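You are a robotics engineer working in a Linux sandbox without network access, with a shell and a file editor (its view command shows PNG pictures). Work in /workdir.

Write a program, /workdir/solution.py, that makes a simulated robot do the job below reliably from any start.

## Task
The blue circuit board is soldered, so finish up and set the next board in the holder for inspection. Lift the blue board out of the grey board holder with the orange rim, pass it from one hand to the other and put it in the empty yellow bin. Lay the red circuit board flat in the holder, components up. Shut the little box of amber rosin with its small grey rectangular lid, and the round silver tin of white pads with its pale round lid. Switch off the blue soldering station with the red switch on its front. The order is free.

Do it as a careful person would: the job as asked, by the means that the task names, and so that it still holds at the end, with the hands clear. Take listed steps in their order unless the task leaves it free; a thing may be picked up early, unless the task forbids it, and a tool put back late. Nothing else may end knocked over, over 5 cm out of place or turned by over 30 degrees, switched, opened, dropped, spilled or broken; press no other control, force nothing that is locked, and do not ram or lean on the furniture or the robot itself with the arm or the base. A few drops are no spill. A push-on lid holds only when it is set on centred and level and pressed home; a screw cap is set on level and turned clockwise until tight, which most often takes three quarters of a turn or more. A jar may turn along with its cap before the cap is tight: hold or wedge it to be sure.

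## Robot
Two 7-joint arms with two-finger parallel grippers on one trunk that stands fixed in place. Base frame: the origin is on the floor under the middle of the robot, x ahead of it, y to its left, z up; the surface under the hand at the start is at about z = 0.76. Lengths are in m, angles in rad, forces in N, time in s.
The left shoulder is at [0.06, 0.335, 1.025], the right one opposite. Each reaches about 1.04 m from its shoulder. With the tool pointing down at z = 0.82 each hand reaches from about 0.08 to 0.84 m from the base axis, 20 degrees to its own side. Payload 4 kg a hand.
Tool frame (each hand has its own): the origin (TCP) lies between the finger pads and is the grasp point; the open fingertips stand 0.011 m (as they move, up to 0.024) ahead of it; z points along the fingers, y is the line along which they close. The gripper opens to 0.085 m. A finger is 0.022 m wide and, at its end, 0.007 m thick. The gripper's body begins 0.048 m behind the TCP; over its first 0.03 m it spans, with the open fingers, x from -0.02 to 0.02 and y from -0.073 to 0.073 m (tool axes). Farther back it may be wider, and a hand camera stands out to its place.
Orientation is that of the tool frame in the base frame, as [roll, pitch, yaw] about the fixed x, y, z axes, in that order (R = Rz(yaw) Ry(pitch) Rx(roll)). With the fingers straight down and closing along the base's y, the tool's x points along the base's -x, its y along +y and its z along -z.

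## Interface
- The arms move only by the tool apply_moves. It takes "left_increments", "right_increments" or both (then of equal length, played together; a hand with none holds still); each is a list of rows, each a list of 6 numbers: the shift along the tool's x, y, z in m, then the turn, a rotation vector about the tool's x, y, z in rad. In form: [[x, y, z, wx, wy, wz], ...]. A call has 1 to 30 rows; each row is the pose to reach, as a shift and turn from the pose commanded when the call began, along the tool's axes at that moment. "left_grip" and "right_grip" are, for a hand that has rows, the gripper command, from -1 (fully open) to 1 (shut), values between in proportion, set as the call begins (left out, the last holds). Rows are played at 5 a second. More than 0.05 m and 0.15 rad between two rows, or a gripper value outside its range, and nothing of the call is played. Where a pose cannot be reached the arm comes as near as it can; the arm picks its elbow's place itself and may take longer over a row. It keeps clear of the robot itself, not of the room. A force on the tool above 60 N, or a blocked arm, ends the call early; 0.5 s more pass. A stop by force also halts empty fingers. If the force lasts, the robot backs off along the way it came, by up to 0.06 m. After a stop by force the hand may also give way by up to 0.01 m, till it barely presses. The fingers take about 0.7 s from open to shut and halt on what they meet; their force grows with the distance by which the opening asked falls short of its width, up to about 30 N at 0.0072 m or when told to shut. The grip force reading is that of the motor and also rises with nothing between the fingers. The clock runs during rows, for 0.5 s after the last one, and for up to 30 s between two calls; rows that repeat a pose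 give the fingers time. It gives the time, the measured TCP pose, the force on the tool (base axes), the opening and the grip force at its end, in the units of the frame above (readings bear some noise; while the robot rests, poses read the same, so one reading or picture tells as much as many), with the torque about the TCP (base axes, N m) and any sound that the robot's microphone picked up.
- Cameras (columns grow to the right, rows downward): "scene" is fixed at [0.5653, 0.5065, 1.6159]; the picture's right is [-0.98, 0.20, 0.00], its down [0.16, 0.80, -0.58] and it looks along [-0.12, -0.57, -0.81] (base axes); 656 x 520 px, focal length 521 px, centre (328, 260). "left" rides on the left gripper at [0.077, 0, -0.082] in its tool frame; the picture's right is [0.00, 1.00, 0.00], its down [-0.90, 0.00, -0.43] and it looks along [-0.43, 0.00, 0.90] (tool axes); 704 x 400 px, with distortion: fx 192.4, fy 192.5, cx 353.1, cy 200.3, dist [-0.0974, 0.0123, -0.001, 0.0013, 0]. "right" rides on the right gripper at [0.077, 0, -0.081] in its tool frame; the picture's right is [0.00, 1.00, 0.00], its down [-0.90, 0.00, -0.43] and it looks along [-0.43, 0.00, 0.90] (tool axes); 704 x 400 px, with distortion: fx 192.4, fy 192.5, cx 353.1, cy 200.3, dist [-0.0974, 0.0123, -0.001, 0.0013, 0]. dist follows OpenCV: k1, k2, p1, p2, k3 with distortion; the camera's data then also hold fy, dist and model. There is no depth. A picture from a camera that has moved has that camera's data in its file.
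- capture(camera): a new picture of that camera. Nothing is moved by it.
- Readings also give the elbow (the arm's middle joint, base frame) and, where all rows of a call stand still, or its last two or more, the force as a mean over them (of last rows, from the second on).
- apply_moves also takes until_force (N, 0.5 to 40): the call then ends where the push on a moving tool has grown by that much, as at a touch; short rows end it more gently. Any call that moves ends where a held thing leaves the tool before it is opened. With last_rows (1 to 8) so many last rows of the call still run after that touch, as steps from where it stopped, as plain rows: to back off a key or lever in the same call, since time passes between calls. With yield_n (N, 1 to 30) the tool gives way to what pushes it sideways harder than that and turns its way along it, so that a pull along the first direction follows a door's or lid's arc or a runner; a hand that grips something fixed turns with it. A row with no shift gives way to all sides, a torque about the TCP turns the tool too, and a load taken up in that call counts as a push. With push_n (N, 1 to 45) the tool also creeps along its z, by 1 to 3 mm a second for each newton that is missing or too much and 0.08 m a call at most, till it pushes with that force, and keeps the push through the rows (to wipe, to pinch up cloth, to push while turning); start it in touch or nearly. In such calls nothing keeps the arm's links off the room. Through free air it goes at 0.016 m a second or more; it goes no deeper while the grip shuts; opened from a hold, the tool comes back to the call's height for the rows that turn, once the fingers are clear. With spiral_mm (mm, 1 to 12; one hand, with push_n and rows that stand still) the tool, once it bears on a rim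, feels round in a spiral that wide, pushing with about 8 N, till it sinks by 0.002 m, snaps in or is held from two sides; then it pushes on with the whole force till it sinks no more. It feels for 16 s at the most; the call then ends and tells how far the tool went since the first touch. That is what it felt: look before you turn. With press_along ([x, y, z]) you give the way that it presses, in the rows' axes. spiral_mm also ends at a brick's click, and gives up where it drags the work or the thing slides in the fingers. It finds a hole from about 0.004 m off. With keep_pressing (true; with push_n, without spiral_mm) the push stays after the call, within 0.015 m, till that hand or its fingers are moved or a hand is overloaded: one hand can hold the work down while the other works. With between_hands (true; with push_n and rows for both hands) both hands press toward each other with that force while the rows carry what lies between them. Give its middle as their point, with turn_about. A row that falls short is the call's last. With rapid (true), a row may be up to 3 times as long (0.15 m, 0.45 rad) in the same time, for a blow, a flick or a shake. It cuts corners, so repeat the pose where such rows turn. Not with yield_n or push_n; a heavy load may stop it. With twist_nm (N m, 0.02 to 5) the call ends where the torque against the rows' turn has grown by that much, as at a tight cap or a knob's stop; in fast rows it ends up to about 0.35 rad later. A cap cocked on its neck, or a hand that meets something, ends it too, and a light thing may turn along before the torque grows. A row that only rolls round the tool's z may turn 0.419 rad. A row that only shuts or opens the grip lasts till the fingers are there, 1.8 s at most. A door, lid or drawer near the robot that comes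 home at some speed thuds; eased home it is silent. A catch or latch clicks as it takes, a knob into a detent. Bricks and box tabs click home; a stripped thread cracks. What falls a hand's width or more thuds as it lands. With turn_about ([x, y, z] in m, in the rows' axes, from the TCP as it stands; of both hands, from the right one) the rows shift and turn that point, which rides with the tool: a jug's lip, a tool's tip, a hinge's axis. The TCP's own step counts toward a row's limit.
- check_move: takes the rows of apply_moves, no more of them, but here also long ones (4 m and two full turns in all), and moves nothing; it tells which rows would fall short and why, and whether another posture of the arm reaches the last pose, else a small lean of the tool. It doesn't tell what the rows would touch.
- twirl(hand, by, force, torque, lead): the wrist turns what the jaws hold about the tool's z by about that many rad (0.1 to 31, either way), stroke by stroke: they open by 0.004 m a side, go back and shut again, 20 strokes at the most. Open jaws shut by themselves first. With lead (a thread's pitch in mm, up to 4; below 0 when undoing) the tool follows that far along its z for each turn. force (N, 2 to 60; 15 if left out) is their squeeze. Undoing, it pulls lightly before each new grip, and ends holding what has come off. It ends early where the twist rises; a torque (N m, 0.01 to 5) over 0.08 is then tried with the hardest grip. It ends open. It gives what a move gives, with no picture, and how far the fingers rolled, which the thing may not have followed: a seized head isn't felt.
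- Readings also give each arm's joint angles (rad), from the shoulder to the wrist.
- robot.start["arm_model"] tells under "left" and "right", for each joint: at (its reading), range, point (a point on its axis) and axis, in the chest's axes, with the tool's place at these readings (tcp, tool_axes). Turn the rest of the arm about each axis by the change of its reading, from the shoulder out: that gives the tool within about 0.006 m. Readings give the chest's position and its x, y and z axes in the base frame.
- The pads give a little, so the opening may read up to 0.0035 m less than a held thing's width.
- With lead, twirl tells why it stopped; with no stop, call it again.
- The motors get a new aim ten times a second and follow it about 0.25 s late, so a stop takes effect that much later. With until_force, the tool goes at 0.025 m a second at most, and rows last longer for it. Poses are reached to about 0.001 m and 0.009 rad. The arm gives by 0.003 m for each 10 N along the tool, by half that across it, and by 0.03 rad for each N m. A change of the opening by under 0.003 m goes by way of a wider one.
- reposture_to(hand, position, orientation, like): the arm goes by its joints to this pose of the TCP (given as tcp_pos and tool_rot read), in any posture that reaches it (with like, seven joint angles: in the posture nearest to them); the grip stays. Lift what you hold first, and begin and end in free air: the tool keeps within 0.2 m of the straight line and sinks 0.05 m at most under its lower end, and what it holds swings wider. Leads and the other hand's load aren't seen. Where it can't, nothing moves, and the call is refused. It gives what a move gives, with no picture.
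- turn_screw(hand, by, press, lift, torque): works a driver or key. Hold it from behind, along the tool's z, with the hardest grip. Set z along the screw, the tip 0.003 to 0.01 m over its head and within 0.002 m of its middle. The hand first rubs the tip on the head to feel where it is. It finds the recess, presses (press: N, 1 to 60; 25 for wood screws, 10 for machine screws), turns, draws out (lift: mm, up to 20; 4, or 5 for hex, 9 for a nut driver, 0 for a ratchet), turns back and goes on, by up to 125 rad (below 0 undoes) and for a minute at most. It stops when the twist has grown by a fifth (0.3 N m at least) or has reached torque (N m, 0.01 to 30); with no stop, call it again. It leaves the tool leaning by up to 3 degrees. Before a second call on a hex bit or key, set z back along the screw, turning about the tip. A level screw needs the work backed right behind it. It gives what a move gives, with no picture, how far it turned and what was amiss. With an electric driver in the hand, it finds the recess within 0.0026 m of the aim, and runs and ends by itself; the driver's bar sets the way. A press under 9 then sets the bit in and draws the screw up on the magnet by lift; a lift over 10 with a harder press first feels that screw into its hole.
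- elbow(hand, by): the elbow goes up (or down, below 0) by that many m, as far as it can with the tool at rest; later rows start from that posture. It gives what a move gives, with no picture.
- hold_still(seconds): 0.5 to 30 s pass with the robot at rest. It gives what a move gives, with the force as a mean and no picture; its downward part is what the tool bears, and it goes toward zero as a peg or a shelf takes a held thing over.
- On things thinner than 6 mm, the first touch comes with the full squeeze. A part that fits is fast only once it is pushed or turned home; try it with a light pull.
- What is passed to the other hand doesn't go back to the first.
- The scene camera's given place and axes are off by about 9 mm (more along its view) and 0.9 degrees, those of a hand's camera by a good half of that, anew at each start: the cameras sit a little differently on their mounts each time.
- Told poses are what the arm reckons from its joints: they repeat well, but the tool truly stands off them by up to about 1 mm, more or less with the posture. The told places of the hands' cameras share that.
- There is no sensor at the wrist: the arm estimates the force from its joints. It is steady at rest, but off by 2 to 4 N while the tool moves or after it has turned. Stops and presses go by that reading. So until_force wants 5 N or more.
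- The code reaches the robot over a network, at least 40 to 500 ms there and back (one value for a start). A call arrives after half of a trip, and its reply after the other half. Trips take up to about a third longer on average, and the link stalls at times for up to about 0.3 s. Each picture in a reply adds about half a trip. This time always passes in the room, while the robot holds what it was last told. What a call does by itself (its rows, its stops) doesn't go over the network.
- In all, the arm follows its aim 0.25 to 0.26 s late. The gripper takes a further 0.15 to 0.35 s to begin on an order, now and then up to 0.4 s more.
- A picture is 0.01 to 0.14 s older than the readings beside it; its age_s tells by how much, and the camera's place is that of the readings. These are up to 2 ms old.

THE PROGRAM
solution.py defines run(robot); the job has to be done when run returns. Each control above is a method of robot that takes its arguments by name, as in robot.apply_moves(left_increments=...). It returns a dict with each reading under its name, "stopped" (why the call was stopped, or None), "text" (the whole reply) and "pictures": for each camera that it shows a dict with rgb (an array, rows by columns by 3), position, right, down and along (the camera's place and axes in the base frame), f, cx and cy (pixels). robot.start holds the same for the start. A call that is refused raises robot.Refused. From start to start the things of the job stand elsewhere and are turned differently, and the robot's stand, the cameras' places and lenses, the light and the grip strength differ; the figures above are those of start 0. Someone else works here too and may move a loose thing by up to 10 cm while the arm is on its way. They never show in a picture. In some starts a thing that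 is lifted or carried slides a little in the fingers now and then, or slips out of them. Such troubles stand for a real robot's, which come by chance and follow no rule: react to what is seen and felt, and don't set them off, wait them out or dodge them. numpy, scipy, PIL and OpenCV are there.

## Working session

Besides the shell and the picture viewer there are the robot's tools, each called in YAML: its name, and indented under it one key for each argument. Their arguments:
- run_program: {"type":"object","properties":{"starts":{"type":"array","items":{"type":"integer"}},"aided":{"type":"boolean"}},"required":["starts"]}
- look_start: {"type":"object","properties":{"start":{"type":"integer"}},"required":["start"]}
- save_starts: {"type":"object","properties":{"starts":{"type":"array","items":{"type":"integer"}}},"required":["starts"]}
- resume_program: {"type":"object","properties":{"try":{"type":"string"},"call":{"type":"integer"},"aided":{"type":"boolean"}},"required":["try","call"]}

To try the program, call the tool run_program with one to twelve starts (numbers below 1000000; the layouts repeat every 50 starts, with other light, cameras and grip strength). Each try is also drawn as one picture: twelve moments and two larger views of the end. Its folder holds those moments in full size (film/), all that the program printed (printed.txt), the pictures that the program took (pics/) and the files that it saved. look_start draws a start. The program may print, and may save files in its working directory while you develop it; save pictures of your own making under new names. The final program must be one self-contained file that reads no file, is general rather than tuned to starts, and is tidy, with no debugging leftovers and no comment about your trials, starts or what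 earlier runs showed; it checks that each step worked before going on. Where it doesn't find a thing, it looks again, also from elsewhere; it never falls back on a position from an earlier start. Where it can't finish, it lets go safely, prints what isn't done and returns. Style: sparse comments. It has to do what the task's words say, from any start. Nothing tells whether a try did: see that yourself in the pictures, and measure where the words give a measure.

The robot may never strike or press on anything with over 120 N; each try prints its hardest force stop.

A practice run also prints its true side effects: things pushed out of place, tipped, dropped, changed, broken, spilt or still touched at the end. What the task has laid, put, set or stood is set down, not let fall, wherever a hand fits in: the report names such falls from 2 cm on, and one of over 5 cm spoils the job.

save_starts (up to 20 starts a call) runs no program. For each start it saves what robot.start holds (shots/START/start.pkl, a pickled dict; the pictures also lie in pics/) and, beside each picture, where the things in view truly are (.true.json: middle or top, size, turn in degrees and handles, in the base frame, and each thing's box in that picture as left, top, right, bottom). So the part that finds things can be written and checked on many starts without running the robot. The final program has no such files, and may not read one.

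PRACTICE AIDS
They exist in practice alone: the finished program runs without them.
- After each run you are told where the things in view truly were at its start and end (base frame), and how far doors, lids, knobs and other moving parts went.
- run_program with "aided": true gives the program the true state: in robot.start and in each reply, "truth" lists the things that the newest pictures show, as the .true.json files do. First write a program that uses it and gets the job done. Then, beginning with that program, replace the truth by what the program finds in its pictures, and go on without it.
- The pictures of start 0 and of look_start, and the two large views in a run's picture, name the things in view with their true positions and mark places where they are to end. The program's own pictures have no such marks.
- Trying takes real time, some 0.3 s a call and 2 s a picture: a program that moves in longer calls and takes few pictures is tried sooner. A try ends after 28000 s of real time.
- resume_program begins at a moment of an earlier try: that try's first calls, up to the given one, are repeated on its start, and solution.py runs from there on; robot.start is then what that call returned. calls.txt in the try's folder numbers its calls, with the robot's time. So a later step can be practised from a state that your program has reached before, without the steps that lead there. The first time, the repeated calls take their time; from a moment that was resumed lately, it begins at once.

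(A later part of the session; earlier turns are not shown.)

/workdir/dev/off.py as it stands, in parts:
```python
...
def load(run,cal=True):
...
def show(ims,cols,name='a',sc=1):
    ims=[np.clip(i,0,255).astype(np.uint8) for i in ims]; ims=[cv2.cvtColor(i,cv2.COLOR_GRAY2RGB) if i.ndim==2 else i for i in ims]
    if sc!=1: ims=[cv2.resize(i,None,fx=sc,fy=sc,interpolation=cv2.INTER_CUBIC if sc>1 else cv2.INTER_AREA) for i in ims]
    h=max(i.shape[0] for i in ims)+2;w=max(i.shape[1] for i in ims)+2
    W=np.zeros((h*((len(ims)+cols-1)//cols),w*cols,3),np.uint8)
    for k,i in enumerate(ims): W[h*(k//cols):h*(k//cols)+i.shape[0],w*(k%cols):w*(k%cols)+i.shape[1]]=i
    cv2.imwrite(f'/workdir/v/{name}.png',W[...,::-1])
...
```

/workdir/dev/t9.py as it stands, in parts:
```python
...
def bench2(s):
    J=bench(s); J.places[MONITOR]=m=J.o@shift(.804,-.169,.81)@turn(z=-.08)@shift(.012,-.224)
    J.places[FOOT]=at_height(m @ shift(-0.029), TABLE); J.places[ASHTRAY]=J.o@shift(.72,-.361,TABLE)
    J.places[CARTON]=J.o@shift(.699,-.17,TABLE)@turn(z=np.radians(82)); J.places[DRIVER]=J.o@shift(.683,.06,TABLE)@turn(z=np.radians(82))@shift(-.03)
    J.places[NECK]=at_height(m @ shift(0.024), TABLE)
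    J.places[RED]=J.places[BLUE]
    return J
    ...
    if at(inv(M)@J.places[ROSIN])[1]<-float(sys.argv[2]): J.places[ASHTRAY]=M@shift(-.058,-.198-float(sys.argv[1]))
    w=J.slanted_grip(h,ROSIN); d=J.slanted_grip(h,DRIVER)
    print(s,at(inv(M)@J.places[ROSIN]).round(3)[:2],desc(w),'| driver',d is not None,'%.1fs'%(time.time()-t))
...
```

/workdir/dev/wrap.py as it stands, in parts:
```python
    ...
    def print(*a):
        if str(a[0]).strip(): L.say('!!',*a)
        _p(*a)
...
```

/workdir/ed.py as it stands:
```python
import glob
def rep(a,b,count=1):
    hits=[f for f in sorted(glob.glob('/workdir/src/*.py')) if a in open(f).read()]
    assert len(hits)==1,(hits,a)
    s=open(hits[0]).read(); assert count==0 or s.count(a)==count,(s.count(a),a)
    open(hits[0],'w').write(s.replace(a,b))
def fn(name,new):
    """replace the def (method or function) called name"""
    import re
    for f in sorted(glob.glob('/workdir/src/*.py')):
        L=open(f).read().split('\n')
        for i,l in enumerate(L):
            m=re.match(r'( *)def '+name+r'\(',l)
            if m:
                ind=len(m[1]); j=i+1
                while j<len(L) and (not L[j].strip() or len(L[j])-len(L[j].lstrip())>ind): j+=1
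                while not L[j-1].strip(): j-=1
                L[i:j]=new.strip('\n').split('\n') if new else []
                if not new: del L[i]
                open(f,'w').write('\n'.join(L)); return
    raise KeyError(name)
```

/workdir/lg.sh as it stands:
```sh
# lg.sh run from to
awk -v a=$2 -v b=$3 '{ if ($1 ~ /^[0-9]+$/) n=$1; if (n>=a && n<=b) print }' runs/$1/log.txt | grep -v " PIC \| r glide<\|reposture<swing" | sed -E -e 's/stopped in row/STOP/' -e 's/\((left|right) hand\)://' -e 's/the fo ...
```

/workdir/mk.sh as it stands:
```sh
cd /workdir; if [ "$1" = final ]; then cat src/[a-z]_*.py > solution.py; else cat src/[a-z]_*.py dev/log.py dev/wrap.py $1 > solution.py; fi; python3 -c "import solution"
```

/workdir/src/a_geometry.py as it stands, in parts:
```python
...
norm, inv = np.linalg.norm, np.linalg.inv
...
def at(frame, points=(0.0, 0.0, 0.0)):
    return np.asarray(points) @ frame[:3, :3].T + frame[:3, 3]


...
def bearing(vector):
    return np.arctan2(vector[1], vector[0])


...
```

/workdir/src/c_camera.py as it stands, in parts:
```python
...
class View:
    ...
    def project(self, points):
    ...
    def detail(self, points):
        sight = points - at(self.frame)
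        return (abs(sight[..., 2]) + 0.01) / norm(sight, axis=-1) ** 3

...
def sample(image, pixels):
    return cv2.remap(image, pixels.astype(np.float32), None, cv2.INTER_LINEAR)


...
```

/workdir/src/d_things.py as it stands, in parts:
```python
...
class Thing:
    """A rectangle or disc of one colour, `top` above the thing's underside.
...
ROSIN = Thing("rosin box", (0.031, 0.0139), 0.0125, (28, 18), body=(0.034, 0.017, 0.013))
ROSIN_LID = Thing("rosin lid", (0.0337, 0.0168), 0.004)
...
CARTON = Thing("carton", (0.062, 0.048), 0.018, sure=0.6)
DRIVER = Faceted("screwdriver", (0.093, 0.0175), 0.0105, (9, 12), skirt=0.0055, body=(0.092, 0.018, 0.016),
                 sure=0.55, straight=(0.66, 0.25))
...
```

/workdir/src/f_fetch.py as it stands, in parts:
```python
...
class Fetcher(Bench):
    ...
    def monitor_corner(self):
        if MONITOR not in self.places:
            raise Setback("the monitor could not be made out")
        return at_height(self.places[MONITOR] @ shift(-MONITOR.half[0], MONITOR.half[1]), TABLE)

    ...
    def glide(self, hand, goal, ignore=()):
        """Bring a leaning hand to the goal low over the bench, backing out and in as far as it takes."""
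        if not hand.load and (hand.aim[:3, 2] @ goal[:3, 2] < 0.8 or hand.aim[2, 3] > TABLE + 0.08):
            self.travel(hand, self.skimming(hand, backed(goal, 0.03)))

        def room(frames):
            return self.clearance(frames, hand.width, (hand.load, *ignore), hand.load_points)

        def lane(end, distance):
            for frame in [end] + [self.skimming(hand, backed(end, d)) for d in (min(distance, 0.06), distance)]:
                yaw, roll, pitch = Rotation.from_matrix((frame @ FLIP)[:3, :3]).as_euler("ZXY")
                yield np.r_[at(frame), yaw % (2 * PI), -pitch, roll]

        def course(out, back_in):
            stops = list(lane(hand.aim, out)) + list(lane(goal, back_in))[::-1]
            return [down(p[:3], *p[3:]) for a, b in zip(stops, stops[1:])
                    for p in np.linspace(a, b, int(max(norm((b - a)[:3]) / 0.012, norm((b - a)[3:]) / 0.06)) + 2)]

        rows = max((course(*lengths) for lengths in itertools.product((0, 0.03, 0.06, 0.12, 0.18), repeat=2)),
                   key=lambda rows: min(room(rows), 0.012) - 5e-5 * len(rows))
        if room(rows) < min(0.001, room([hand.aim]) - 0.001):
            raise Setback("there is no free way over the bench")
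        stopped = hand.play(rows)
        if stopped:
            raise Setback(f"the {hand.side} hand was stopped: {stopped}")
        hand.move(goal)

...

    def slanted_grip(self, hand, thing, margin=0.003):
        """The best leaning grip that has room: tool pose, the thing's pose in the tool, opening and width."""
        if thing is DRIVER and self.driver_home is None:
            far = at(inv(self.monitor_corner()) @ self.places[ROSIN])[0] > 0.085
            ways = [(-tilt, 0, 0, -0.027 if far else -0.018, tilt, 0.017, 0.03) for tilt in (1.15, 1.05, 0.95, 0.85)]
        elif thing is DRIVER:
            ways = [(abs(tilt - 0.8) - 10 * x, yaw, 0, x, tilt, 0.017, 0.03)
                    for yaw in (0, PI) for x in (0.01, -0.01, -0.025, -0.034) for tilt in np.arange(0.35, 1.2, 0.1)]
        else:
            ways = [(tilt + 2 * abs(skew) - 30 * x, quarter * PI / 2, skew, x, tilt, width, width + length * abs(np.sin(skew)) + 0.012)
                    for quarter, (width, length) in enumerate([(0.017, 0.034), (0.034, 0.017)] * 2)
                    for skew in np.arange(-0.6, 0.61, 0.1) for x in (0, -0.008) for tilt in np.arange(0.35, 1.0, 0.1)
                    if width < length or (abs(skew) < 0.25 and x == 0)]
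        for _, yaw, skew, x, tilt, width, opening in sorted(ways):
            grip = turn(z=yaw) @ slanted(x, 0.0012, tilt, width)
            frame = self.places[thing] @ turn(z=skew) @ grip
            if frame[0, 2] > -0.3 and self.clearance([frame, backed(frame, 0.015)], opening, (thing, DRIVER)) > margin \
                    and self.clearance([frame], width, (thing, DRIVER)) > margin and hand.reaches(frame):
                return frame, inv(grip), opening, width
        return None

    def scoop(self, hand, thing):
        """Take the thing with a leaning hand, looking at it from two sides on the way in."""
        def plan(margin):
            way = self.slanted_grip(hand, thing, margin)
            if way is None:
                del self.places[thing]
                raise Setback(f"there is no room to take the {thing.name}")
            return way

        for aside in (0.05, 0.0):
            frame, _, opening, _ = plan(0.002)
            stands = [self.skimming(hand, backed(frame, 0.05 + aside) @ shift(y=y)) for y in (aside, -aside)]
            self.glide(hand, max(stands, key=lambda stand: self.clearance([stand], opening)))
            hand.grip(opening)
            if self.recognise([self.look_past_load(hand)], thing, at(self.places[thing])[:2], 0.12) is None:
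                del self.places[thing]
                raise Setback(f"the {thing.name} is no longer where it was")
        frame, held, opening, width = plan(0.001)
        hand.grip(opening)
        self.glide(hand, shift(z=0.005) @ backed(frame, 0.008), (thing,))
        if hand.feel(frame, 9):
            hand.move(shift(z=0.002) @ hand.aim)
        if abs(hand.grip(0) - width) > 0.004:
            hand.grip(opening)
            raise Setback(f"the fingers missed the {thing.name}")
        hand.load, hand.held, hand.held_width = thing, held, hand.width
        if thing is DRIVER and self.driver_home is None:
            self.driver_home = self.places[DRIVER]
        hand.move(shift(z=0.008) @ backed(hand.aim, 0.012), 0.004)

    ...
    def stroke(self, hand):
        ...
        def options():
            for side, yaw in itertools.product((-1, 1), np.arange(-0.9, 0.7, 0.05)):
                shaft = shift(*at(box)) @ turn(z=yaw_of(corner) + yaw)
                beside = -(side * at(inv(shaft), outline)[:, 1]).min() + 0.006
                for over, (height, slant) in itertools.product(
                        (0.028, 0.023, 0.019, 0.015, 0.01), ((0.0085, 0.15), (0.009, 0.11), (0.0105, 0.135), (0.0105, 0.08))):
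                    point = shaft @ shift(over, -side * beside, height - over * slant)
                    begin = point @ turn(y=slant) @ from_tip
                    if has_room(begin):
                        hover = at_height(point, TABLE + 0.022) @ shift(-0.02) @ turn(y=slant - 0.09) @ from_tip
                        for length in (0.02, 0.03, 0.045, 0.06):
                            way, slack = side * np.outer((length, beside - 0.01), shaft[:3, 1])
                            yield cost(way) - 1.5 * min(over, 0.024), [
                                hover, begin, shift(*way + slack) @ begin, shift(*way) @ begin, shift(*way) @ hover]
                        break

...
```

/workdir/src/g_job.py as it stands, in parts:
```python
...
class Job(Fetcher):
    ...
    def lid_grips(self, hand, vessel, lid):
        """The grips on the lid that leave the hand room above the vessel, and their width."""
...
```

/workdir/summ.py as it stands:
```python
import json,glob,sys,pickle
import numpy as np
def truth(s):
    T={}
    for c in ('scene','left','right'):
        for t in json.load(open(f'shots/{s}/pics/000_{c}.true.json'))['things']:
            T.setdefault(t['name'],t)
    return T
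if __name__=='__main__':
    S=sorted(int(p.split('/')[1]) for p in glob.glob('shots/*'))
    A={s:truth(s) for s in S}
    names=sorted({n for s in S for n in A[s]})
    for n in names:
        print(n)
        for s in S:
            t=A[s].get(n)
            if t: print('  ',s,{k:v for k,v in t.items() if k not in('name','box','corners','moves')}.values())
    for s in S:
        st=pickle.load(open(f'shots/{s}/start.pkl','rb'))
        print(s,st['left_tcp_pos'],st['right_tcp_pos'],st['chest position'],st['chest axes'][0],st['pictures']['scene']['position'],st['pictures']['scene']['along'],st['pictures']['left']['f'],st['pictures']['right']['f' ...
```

```bash
cd /workdir && python3 - <<'EOF'
from ed import *
rep('''        def plan(margin):
            way = self.slanted_grip(hand, thing, margin)
''','''        def plan():
            way = self.slanted_grip(hand, thing, 0.0035) or self.slanted_grip(hand, thing, 0.002)
''')
rep("plan(0.002)","plan()"); rep("plan(0.001)","plan()")
rep("def slanted_grip(self, hand, thing, margin=0.003):","def slanted_grip(self, hand, thing, margin):")
rep("if room(rows) < min(0.001, room([hand.aim]) - 0.001):","if room(rows) < min(0.001, room([hand.aim, goal]) - 0.002):")
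EOF
sed -i 's/slanted_grip(h,ROSIN);/slanted_grip(h,ROSIN,.003);/; s/slanted_grip(h,DRIVER)/slanted_grip(h,DRIVER,.003)/' dev/t9.py
cat > dev/t15.py <<'EOF'
__name__='x'
exec(open('/workdir/dev/t9.py').read())
import sys; sys.path.insert(0,'.')
from summ import truth
for s in range(40):
    J=bench2(s); h=J.right; M=J.monitor_corner(); p=at(inv(J.o)@J.places[ROSIN])
    up=bool(J.lid_grips(h,ROSIN,ROSIN_LID)[0]); w=up or J.slanted_grip(h,ROSIN,.003)
    print(s,at(J.o)[:2].round(2),p[:2].round(3),at(inv(M)@J.places[ROSIN])[:2].round(3),'open' if up else 'scoop' if w else 'RAKE',end='\n' if s%2 else ' || ')
EOF
python3 dev/t15.py
```

```text
0 [0. 0.] [ 0.562 -0.375] [-0.225 -0.227] open || 1 [0. 0.] [ 0.546 -0.115] [-0.261  0.031] open
2 [0.05 0.05] [ 0.631 -0.25 ] [-0.166 -0.097] open || 3 [0.   0.05] [ 0.638 -0.139] [-0.168  0.015] open
4 [0. 0.] [ 0.665 -0.079] [-0.146  0.077] open || 5 [0.05 0.05] [ 0.872 -0.238] [ 0.073 -0.065] RAKE
6 [0. 0.] [ 0.637 -0.407] [-0.147 -0.253] open || 7 [-0.05  0.05] [ 0.571 -0.35 ] [-0.218 -0.201] open
8 [0.   0.05] [ 0.553 -0.232] [-0.245 -0.085] open || 9 [-0.05  0.05] [ 0.897 -0.348] [ 0.107 -0.173] RAKE
10 [0.   0.05] [ 0.583 -0.192] [-0.218 -0.043] open || 11 [0.  0.1] [ 0.609 -0.171] [-0.194 -0.02 ] open
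12 [-0.05  0.05] [ 0.864 -0.231] [ 0.065 -0.059] RAKE || 13 [0.  0.1] [ 0.592 -0.425] [-0.191 -0.274] open
14 [0.   0.05] [ 0.623 -0.204] [-0.178 -0.051] open || 15 [0. 0.] [ 0.607 -0.192] [-0.195 -0.041] open
16 [-0.05  0.05] [ 0.636 -0.295] [-0.157 -0.141] open || 17 [0.   0.05] [ 0.805 -0.205] [ 0.004 -0.038] scoop
18 [0.   0.05] [ 0.602 -0.157] [-0.202 -0.006] open || 19 [-0.05  0.1 ] [ 0.613 -0.413] [-0.171 -0.26 ] open
20 [0.   0.05] [ 0.698 -0.068] [-0.114  0.09 ] open || 21 [-0.05  0.05] [ 0.89  -0.357] [ 0.101 -0.183] RAKE
22 [0.   0.05] [ 0.612 -0.425] [-0.171 -0.273] open || 23 [0.   0.05] [ 0.566 -0.192] [-0.235 -0.044] open
24 [-0.05  0.05] [ 0.817 -0.171] [ 0.013 -0.003] scoop || 25 [-0.05  0.  ] [ 0.696 -0.11 ] [-0.112  0.048] open
26 [0. 0.] [ 0.814 -0.239] [ 0.016 -0.071] scoop || 27 [0.  0.1] [ 0.795 -0.169] [-0.009 -0.003] scoop
28 [0.05 0.  ] [ 0.579 -0.17 ] [-0.224 -0.021] open || 29 [-0.05  0.  ] [ 0.661 -0.092] [-0.149  0.063] open
30 [0.05 0.05] [ 0.9   -0.291] [ 0.105 -0.116] RAKE || 31 [0. 0.] [ 0.777 -0.205] [-0.024 -0.04 ] scoop
32 [0.05 0.1 ] [ 0.612 -0.341] [-0.178 -0.189] open || 33 [0.05 0.1 ] [ 0.63  -0.332] [-0.16  -0.178] open
34 [0.05 0.05] [ 0.596 -0.419] [-0.187 -0.268] open || 35 [-0.05  0.1 ] [ 0.682 -0.095] [-0.128  0.062] open
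36 [0.   0.05] [ 0.781 -0.171] [-0.023 -0.006] scoop || 37 [0.   0.05] [ 0.599 -0.162] [-0.205 -0.011] open
38 [0.  0.1] [ 0.873 -0.196] [ 0.071 -0.023] RAKE || 39 [0.   0.05] [ 0.643 -0.3  ] [-0.15  -0.145] open
```

```bash
cd /workdir && cat > dev/t16.py <<'EOF'
exec(open('/workdir/dev/off.py').read())
for r in sys.argv[1:]:
    print(r)
    for v in load('runs/'+r,False):
        if v.cam=='right' and 'rake' in v.who:
            t=v.s['truth']['cross screwdriver']
            print('  ',v.n,'w %.1f'%(v.width*1000),(at(inv(v.tool),t['centre'])*1000).round(1),'yaw %.1f'%(t['yaw']-np.degrees(bearing(v.tool[:,2]))),t['tilt'],t['foot_top_z'],t.get('axes',''))
EOF
python3 dev/t16.py 029_start9 029_start12 029_start5; sh lg.sh 029_start12 305 349 170 | grep -v '##'
```

```text
029_start9
   347 w 18.1 [18.9 -0.7 74.5] yaw 0.1 1 [0.788, 0.805] 
   350 w 17.0 [17.6 -0.6 75.1] yaw -0.2 17 [0.784, 0.806] 
   353 w 17.0 [17.6  0.2 75.1] yaw -0.2 18 [0.784, 0.807] 
   356 w 17.0 [18.   0.1 74.6] yaw -0.2 18 [0.784, 0.807] 
   368 w 16.6 [17.6 -0.2 75.1] yaw -0.3 19 [0.784, 0.808] 
   371 w 16.6 [17.8 -0.1 74.8] yaw -0.3 19 [0.784, 0.807] 
   374 w 16.6 [17.7  0.4 75.7] yaw -0.4 19 [0.784, 0.808] 
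   377 w 16.6 [17.5  0.2 75.8] yaw -0.2 19 [0.784, 0.807] 
   388 w 16.6 [17.5  0.2 74.9] yaw -0.2 20 [0.784, 0.807] 
   391 w 16.6 [17.8 -0.2 75.2] yaw -0.2 20 [0.784, 0.807] 
   394 w 16.6 [17.8 -0.  75.4] yaw -0.2 21 [0.784, 0.808] 
   397 w 16.6 [17.4  0.  74.8] yaw -0.2 21 [0.784, 0.808] 
   409 w 15.5 [17.2 -0.2 75.6] yaw 0.6 32 [0.781, 0.809] 
   412 w 15.5 [16.8 -0.2 75.5] yaw -0.5 31 [0.782, 0.809] 
   415 w 15.5 [16.8  0.4 75.4] yaw -0.4 31 [0.782, 0.809] 
   418 w 15.5 [17.5  0.5 75.3] yaw -0.4 31 [0.781, 0.809] 
   429 w 15.5 [16.7  0.  75.6] yaw -0.3 30 [0.78, 0.808] 
   432 w 15.5 [17.3 -0.4 75.4] yaw -0.3 30 [0.78, 0.809] 
   443 w 15.5 [18.9  0.2 74.5] yaw -0.2 30 [0.786, 0.809] 
   446 w 15.5 [19.9 -0.3 74.9] yaw -0.2 30 [0.786, 0.809] 
029_start12
   318 w 17.5 [14.5  0.3 66.7] yaw -0.2 9 [0.786, 0.806] 
   321 w 17.5 [14.8  0.2 67.2] yaw -0.2 9 [0.786, 0.806] 
   330 w 17.3 [13.3 -0.3 66.9] yaw -0.1 17 [0.785, 0.806] 
   333 w 17.3 [13.4 -0.  66.7] yaw -0.2 17 [0.785, 0.806] 
   342 w 17.3 [14.   0.5 67. ] yaw -0.1 18 [0.784, 0.806] 
   345 w 17.3 [13.8  0.3 66.6] yaw -0.2 18 [0.784, 0.806] 
029_start5
   318 w 18.0 [15.5 -1.  68.7] yaw 0.6 0 [0.788, 0.805] 
   321 w 18.0 [15.9 -0.9 67.9] yaw 0.6 0 [0.789, 0.805] 
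   330 w 18.0 [15.8 -0.9 68.1] yaw 0.5 1 [0.789, 0.805] 
   333 w 18.0 [15.1 -0.9 68.1] yaw 0.5 1 [0.788, 0.804] 
   342 w 18.0 [15.4 -0.7 68.5] yaw -0.3 0 [0.788, 0.804] 
   345 w 18.0 [15.5 -0.6 68.7] yaw -0.3 0 [0.788, 0.804] 
   354 w 18.0 [14.8  0.2 68.1] yaw -0.1 0 [0.789, 0.804] 
   357 w 18.0 [15.5 -0.7 68.5] yaw -0.2 0 [0.788, 0.804] 
   366 w 18.0 [15.3 -0.6 68.4] yaw -0.3 1 [0.788, 0.804] 
   369 w 18.0 [15.2  0.3 68.5] yaw -0.3 1 [0.788, 0.804] 
305 647s r move<glide<scoop 622.2 35.9 786.5 | -1.15 1.43 F -0.2 -0.1 -1.2 w 30.4 q -0.4 1.6 -1.2 1.5 0.1 0.3 1.6
306 649s r feel<scoop<borrow_driver 622.8 44.1 781.5 | -1.15 1.43 F 0.1 -0.2 -0.6 w 30.4 q -0.4 1.6 -1.2 1.5 0.1 0.3 1.6
307 651s r grip<scoop<borrow_driver 622.9 43.9 781.5 | -1.15 1.43 F 0.0 -0.2 -0.6 w 18.0 q -0.4 1.6 -1.2 1.5 0.1 0.3 1.6
308 653s r move<scoop<borrow_driver 621.0 31.9 789.2 | -1.15 1.43 F -0.1 2.9 -0.8 w 18.0 q -0.4 1.6 -1.2 1.5 0.1 0.3 1.6
311 669s r move<glide<rake 751.0 -66.3 803.8 | -1.09 -0.93 F 1.2 -0.6 0.1 w 17.5 q 0.6 1.7 -1.3 0.4 -0.7 -1.8 1.3
312 671s r move<rake<fetch_rosin 764.7 -84.2 798.1 | -1.00 -0.93 F -1.3 1.5 -0.1 w 17.5 q 0.5 1.6 -1.4 0.4 -0.8 -1.8 1.3
313 674s r move<rake<fetch_rosin 733.8 -107.3 798.0 | -1.00 -0.93 F 1.0 -1.2 0.1 w 17.5 q 0.4 1.6 -1.4 0.8 -0.7 -1.9 1.1
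314 676s r move<rake<fetch_rosin 739.8 -102.4 797.5 | -1.00 -0.93 F 0.5 0.1 1.3 w 17.5 q 0.4 1.6 -1.4 0.7 -0.7 -1.9 1.2
315 678s r move<rake<fetch_rosin 726.9 -84.1 803.1 | -1.09 -0.93 F 0.5 -1.3 0.3 w 17.5 q 0.5 1.6 -1.4 0.7 -0.7 -1.9 1.1
317 687s r move<glide<peer 598.5 -153.1 810.1 | 3.13 -1.15 -0.08 F 3.1 0.5 -0.4 w 17.5 q 0.1 1.3 -0.8 2.2 -0.6 -1.7 0.6
320 694s r move<glide<peer 615.9 -64.2 810.0 | 3.13 -1.15 -0.08 F 2.7 -2.3 -1.0 w 17.5 q 0.2 1.3 -0.9 2.0 -0.7 -1.7 0.7
323 703s r move<glide<rake 658.5 -212.8 797.7 | -1.13 -0.09 F 0.0 -1.2 1.1 w 17.3 q -0.1 1.3 -0.8 2.1 -0.5 -1.5 0.6
324 705s r move<rake<fetch_rosin 680.5 -214.3 794.7 | -1.04 -0.08 F 0.5 -1.5 0.2 w 17.3 q -0.2 1.2 -0.8 2.0 -0.5 -1.3 0.7
325 710s r move<rake<fetch_rosin 685.5 -157.4 794.3 | -1.04 -0.08 F 0.2 -2.1 0.3 w 17.3 q -0.1 1.2 -0.8 2.0 -0.6 -1.3 0.8
326 712s r move<rake<fetch_rosin 684.1 -170.0 793.7 | -1.04 -0.08 F -0.1 -0.8 -0.3 w 17.3 q -0.1 1.2 -0.8 2.0 -0.6 -1.3 0.8
327 714s r move<rake<fetch_rosin 662.7 -168.2 798.5 | -3.13 -1.13 -0.09 F 1.2 -2.5 1.0 w 17.3 q -0.0 1.3 -0.8 2.1 -0.5 -1.5 0.7
329 720s r move<glide<peer 598.7 -153.6 810.0 | -1.15 -0.09 F 0.8 -0.2 0.3 w 17.3 q 0.1 1.3 -0.8 2.2 -0.6 -1.7 0.5
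332 727s r move<glide<peer 615.8 -64.5 809.9 | -1.15 -0.09 F -0.2 -1.8 0.9 w 17.3 q 0.2 1.3 -0.9 2.0 -0.7 -1.7 0.7
335 736s r move<glide<rake 732.3 -39.0 803.6 | -1.09 -0.93 F 1.7 -2.0 1.2 w 17.3 q 0.7 1.6 -0.9 0.3 -1.2 -1.7 1.2
336 738s r move<rake<fetch_rosin 745.6 -56.9 798.6 | -1.00 -0.93 F 0.8 0.4 0.2 w 17.3 q 0.6 1.6 -1.0 0.4 -1.2 -1.7 1.2
337 744s r move<rake<fetch_rosin 687.5 -100.6 798.0 | -1.00 -0.93 F 1.7 -1.3 -0.3 w 17.3 q 0.4 1.5 -1.0 1.0 -1.2 -1.8 0.9
338 746s r move<rake<fetch_rosin 697.3 -93.2 797.9 | -1.00 -0.93 F 0.5 -2.1 0.8 w 17.3 q 0.4 1.5 -1.0 0.9 -1.2 -1.8 0.9
339 748s r move<rake<fetch_rosin 684.0 -74.4 803.0 | -1.09 -0.93 F 0.7 -2.0 0.4 w 17.3 q 0.5 1.5 -1.0 0.9 -1.2 -1.9 0.9
341 756s r move<glide<peer 598.5 -152.9 809.8 | -1.15 -0.08 F 2.2 -2.5 0.1 w 17.3 q 0.1 1.2 -0.7 2.2 -0.7 -1.6 0.4
344 763s r move<glide<peer 615.9 -64.2 809.8 | -1.15 -0.08 F 0.1 -1.3 1.3 w 17.3 q 0.3 1.2 -0.8 2.0 -0.8 -1.6 0.6
!! shut the rosin box: the right hand was stopped: STOP 27  the held thing left the tool; the commanded pose is now the measured one
348 777s r move<glide<scoop 507.5 -103.2 812.5 | -0.85 0.49 F 3.3 1.3 -1.3 w 0.0 q 0.1 0.8 -0.4 2.4 -0.2 -1.0 0.4
349 779s r grip<scoop<borrow_driver 507.6 -103.2 812.6 | -3.13 -0.85 0.48 F 1.9 0.9 -0.4 w 30.0 q 0.1 0.8 -0.4 2.4 -0.2 -0.9 0.4
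```

```bash
cd /workdir && cat > dev/t17.py <<'EOF'
exec(open('/workdir/dev/off.py').read())
ims=[]
for r,o in (('029_start12',(-.05,.05)),('029_start5',(.05,.05))):
    V=load('runs/'+r); c=np.array([.524+o[0],.008+o[1],.765])
    V=sorted(V,key=lambda v:-v.detail(c)*sample(v.open,v.project(np.array([c+(0,y,0) for y in(-.06,0,.06)]))[None]).min())[:3]
    for v in V:
        p=v.project(c).astype(int); im=np.pad(v.rgb,((200,200),(200,200),(0,0)))[p[1]+200-90:p[1]+290,p[0]+200-130:p[0]+330]
        ims.append(255*(im/255)**0.6)
show(ims,3,sc=2.2)
EOF
python3 dev/t17.py
```

```text
(no output)
```

View /workdir/v/a.png

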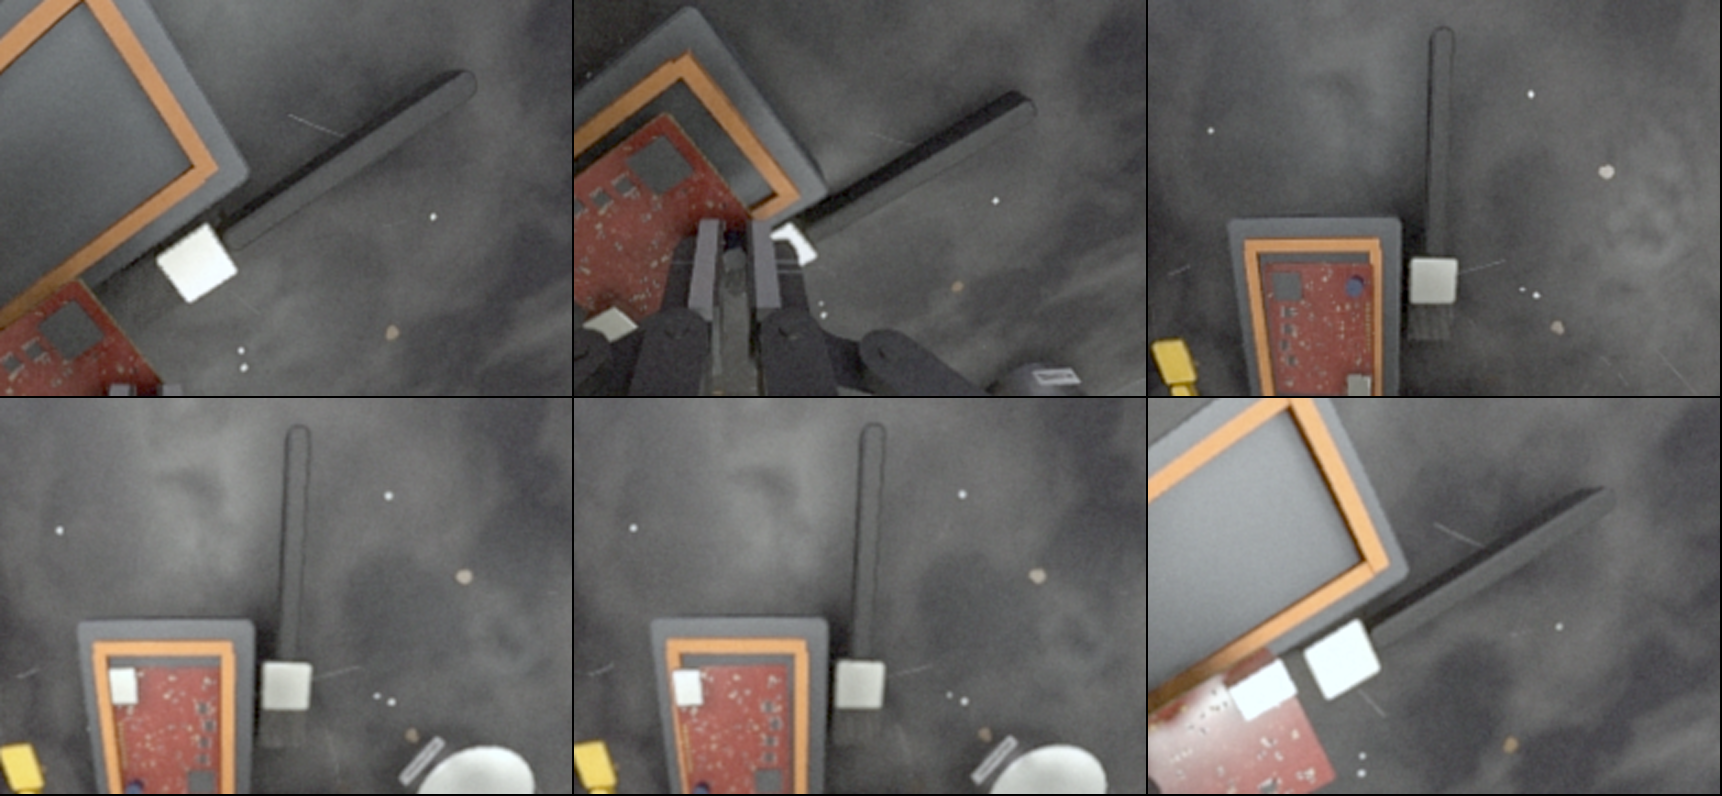

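```bash
cd /workdir && cp -r src /tmp/src_bak5_driver && python3 dev/t9.py .08 .1 | cut -c1-120; python3 - <<'EOF'
from ed import *
s=open('src/d_things.py').read()
a=s.index('DRIVER = Faceted'); b=s.index('BED = ')
s=s[:a]+'''DRIVER = Thing("dust brush", (0.022, 0.022), 0.01, sure=0.7)
DRIVER_TIP = (0.031, 0.0, 0.002)
DRIVER.hull = np.array([(x, side * (0.011 if x > -0.012 else 0.005), z)
                        for x in np.linspace(-0.106, 0.031, 14) for side in (-1, 1) for z in (0, 0.01)])

'''+s[b:]
open('src/d_things.py','w').write(s)
rep("-0.027 if far else -0.018, tilt, 0.017, 0.03)","-0.091 if far else -0.086, tilt, 0.01, 0.026)")
rep(".min() + 0.006\n",".min() + 0.015\n")
rep("beside - 0.01)","beside - 0.019)")
EOF
sed -i 's/J.o@shift(.683,.06,TABLE)@turn(z=np.radians(82))@shift(-.03)/J.o@shift(.524,.008,TABLE)@turn(z=PI\/2)@shift(.0375)/' dev/t9.py; echo; python3 dev/t9.py .08 .1 | cut -c1-120
```

```text
5 [ 0.073 -0.065] None | driver True 0.3s
    yaw -37 over 28 slant 0.15 -> [ 0.055 -0.089] tip [ 0.083 -0.098] None 5.7s
    yaw -3 over 23 slant 0.08 -> [ 0.057 -0.044] tip [ 0.08  -0.055] None 4.8s
    yaw -37 over 28 slant 0.15 -> [ 0.03 -0.08] tip [ 0.058 -0.089] None 4.9s
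    yaw 3 over 28 slant 0.15 -> [ 0.028 -0.035] tip [ 0.056 -0.044] None 4.1s
    yaw -40 over 28 slant 0.15 -> [ 0.009 -0.058] tip [ 0.036 -0.068] None 6.7s
    yaw 14 over 28 slant 0.11 -> [ 0.001 -0.029] tip [ 0.031 -0.032] head 10 tilt 0.85 open 29 w 17 4.6s
12 [ 0.065 -0.059] None | driver True 0.4s
    yaw -49 over 28 slant 0.15 -> [ 0.042 -0.079] tip [ 0.068 -0.093] None 5.3s
    yaw 0 over 28 slant 0.15 -> [ 0.042 -0.034] tip [ 0.07  -0.044] None 4.1s
    yaw -49 over 28 slant 0.15 -> [-0.003 -0.073] tip [ 0.023 -0.088] head -30 tilt 0.85 open 42 w 17 4.7s
38 [ 0.071 -0.023] None | driver True 0.5s
    yaw -34 over 28 slant 0.15 -> [ 0.037 -0.073] tip [ 0.066 -0.08 ] None 4.8s
    yaw 3 over 28 slant 0.15 -> [ 0.035 -0.028] tip [ 0.063 -0.037] None 4.5s
    yaw -37 over 28 slant 0.15 -> [ 0.017 -0.052] tip [ 0.045 -0.061] None 5.8s
    yaw 11 over 28 slant 0.15 -> [ 0.011 -0.022] tip [ 0.04  -0.027] None 5.1s
    yaw -40 over 28 slant 0.15 -> [-0.002 -0.038] tip [ 0.026 -0.048] head -45 tilt 0.95 open 29 w 17 6.5s
30 [ 0.105 -0.116] None | driver True 1.8s
    yaw 9 over 23 slant 0.15 -> [ 0.096 -0.057] tip [ 0.121 -0.063] None 4.5s
    yaw -34 over 28 slant 0.15 -> [ 0.071 -0.094] tip [ 0.1   -0.101] None 5.0s
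    yaw 17 over 19 slant 0.13 -> [ 0.053 -0.036] tip [ 0.074 -0.04 ] None 5.6s
    yaw -37 over 28 slant 0.15 -> [ 0.026 -0.072] tip [ 0.054 -0.081] None 5.4s
    yaw 20 over 28 slant 0.13 -> [ 0.006 -0.016] tip [ 0.035 -0.016] head 10 tilt 0.85 open 32 w 17 3.9s
9 [ 0.107 -0.173] None | driver True 2.0s
    yaw -9 over 10 slant 0.13 -> [ 0.116 -0.114] tip [ 0.124 -0.125] None 5.7s
    yaw 11 over 19 slant 0.11 -> [ 0.104 -0.055] tip [ 0.125 -0.061] None 6.1s
    yaw -43 over 28 slant 0.15 -> [ 0.063 -0.099] tip [ 0.09  -0.111] None 4.6s
    yaw -3 over 28 slant 0.13 -> [ 0.066 -0.039] tip [ 0.094 -0.05 ] None 3.9s
    yaw -46 over 28 slant 0.15 -> [ 0.023 -0.081] tip [ 0.05  -0.094] None 4.4s
    yaw 29 over 10 slant 0.13 -> [-0.006 -0.028] tip [ 0.008 -0.032] head 24 tilt 0.95 open 29 w 17 3.8s
21 [ 0.101 -0.183] None | driver True 0.6s
    yaw -11 over 10 slant 0.13 -> [ 0.113 -0.124] tip [ 0.12  -0.136] None 5.0s
    yaw 3 over 23 slant 0.15 -> [ 0.11  -0.064] tip [ 0.133 -0.073] None 5.3s
    yaw -34 over 23 slant 0.08 -> [ 0.093 -0.089] tip [ 0.117 -0.093] None 5.3s
    yaw 17 over 23 slant 0.15 -> [ 0.079 -0.046] tip [ 0.104 -0.048] None 4.3s
    yaw -46 over 28 slant 0.15 -> [ 0.036 -0.087] tip [ 0.063 -0.1  ] None 4.3s
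    yaw 23 over 10 slant 0.13 -> [ 0.013 -0.032] tip [ 0.026 -0.037] None 3.9s
    yaw 37 over 28 slant 0.15 -> [-0.014  0.004] tip [0.014 0.013] head -57 tilt 0.75 open 46 w 34 3.8s

5 [ 0.073 -0.065] None | driver True 0.3s
    yaw -34 over 28 slant 0.11 -> [ 0.056 -0.09 ] tip [ 0.09 -0.09] None 5.7s
    yaw -9 over 28 slant 0.15 -> [ 0.063 -0.046] tip [ 0.088 -0.069] None 5.1s
    yaw -34 over 28 slant 0.15 -> [ 0.038 -0.083] tip [ 0.072 -0.083] None 5.8s
    yaw 0 over 23 slant 0.11 -> [ 0.038 -0.023] tip [ 0.061 -0.042] None 5.0s
    yaw -34 over 28 slant 0.15 -> [ 0.004 -0.072] tip [ 0.038 -0.072] head -22 tilt 0.85 open 39 w 17 6.0s
12 [ 0.065 -0.059] None | driver True 0.3s
    yaw -49 over 28 slant 0.15 -> [ 0.042 -0.079] tip [ 0.075 -0.087] None 5.9s
    yaw -3 over 28 slant 0.15 -> [ 0.044 -0.034] tip [ 0.071 -0.054] None 3.7s
    yaw -46 over 28 slant 0.15 -> [ 0.001 -0.076] tip [ 0.035 -0.083] head -22 tilt 0.85 open 45 w 17 4.4s
38 [ 0.071 -0.023] None | driver True 0.6s
    yaw -32 over 28 slant 0.15 -> [ 0.04  -0.075] tip [ 0.073 -0.073] None 4.7s
    yaw 0 over 28 slant 0.11 -> [ 0.04 -0.03] tip [ 0.068 -0.049] None 4.3s
    yaw -37 over 28 slant 0.15 -> [ 0.003 -0.077] tip [ 0.037 -0.079] head -25 tilt 0.85 open 39 w 17 4.6s
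30 [ 0.105 -0.116] None | driver True 1.8s
    yaw 6 over 23 slant 0.08 -> [ 0.099 -0.056] tip [ 0.124 -0.073] None 4.6s
    yaw -26 over 23 slant 0.08 -> [ 0.08  -0.097] tip [ 0.109 -0.09 ] None 4.3s
    yaw 14 over 28 slant 0.15 -> [ 0.065 -0.039] tip [ 0.097 -0.05 ] None 3.9s
    yaw -34 over 28 slant 0.15 -> [ 0.04  -0.076] tip [ 0.073 -0.076] None 4.3s
    yaw 23 over 28 slant 0.15 -> [ 0.016 -0.02 ] tip [ 0.049 -0.027] None 3.7s
    yaw -37 over 28 slant 0.15 -> [-0.02  -0.068] tip [ 0.014 -0.07 ] head -42 tilt 0.85 open 29 w 17 4.2s
9 [ 0.107 -0.173] None | driver True 2.0s
    yaw -3 over 23 slant 0.11 -> [ 0.106 -0.193] tip [ 0.13  -0.175] None 5.1s
    yaw -9 over 19 slant 0.08 -> [ 0.103 -0.213] tip [ 0.125 -0.197] None 5.2s
    the screwdriver does not reach the rosin box
21 [ 0.101 -0.183] None | driver True 0.6s
    yaw -6 over 28 slant 0.08 -> [ 0.099 -0.202] tip [ 0.129 -0.186] None 5.7s
    yaw -14 over 19 slant 0.08 -> [ 0.094 -0.222] tip [ 0.117 -0.208] None 4.5s
    the screwdriver does not reach the rosin box
```

```bash
cd /workdir && cp /tmp/src_bak5_driver/*.py src/ && sed -i 's/J.o@shift(.524,.008,TABLE)@turn(z=PI\/2)@shift(.0375)/J.o@shift(.683,.06,TABLE)@turn(z=np.radians(82))@shift(-.03)/' dev/t9.py && cat > dev/t18.py <<'EOF'
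exec(open('/workdir/dev/off.py').read())
ims=[]
for r,ns in (('029_start9',(347,350,368,409,429,446)),('029_start12',(318,321,330,333,342,345)),('029_start5',(318,321,330,333,342,345))):
    for v in load('runs/'+r):
        if v.n in ns:
            p=v.project(at(v.tool,(.012,0,.04))).astype(int); im=v.rgb[p[1]-75:p[1]+45,p[0]-35:p[0]+35]
            ims.append(255*(im/255)**0.7)
show(ims,9,sc=2.6)
EOF
python3 dev/t18.py
```

```text
(no output)
```

View /workdir/v/a.png

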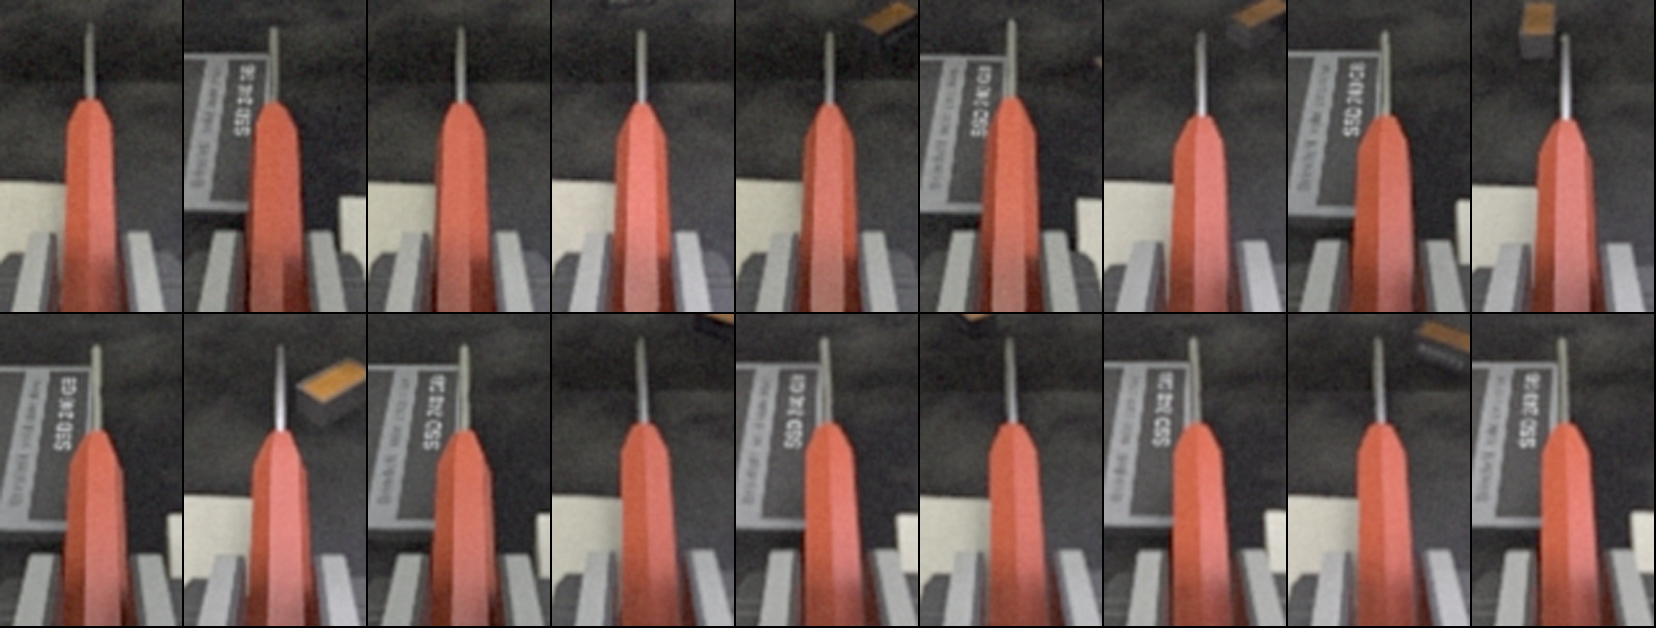

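```bash
cd /workdir && sh mk.sh
```

```text
(no output)
```

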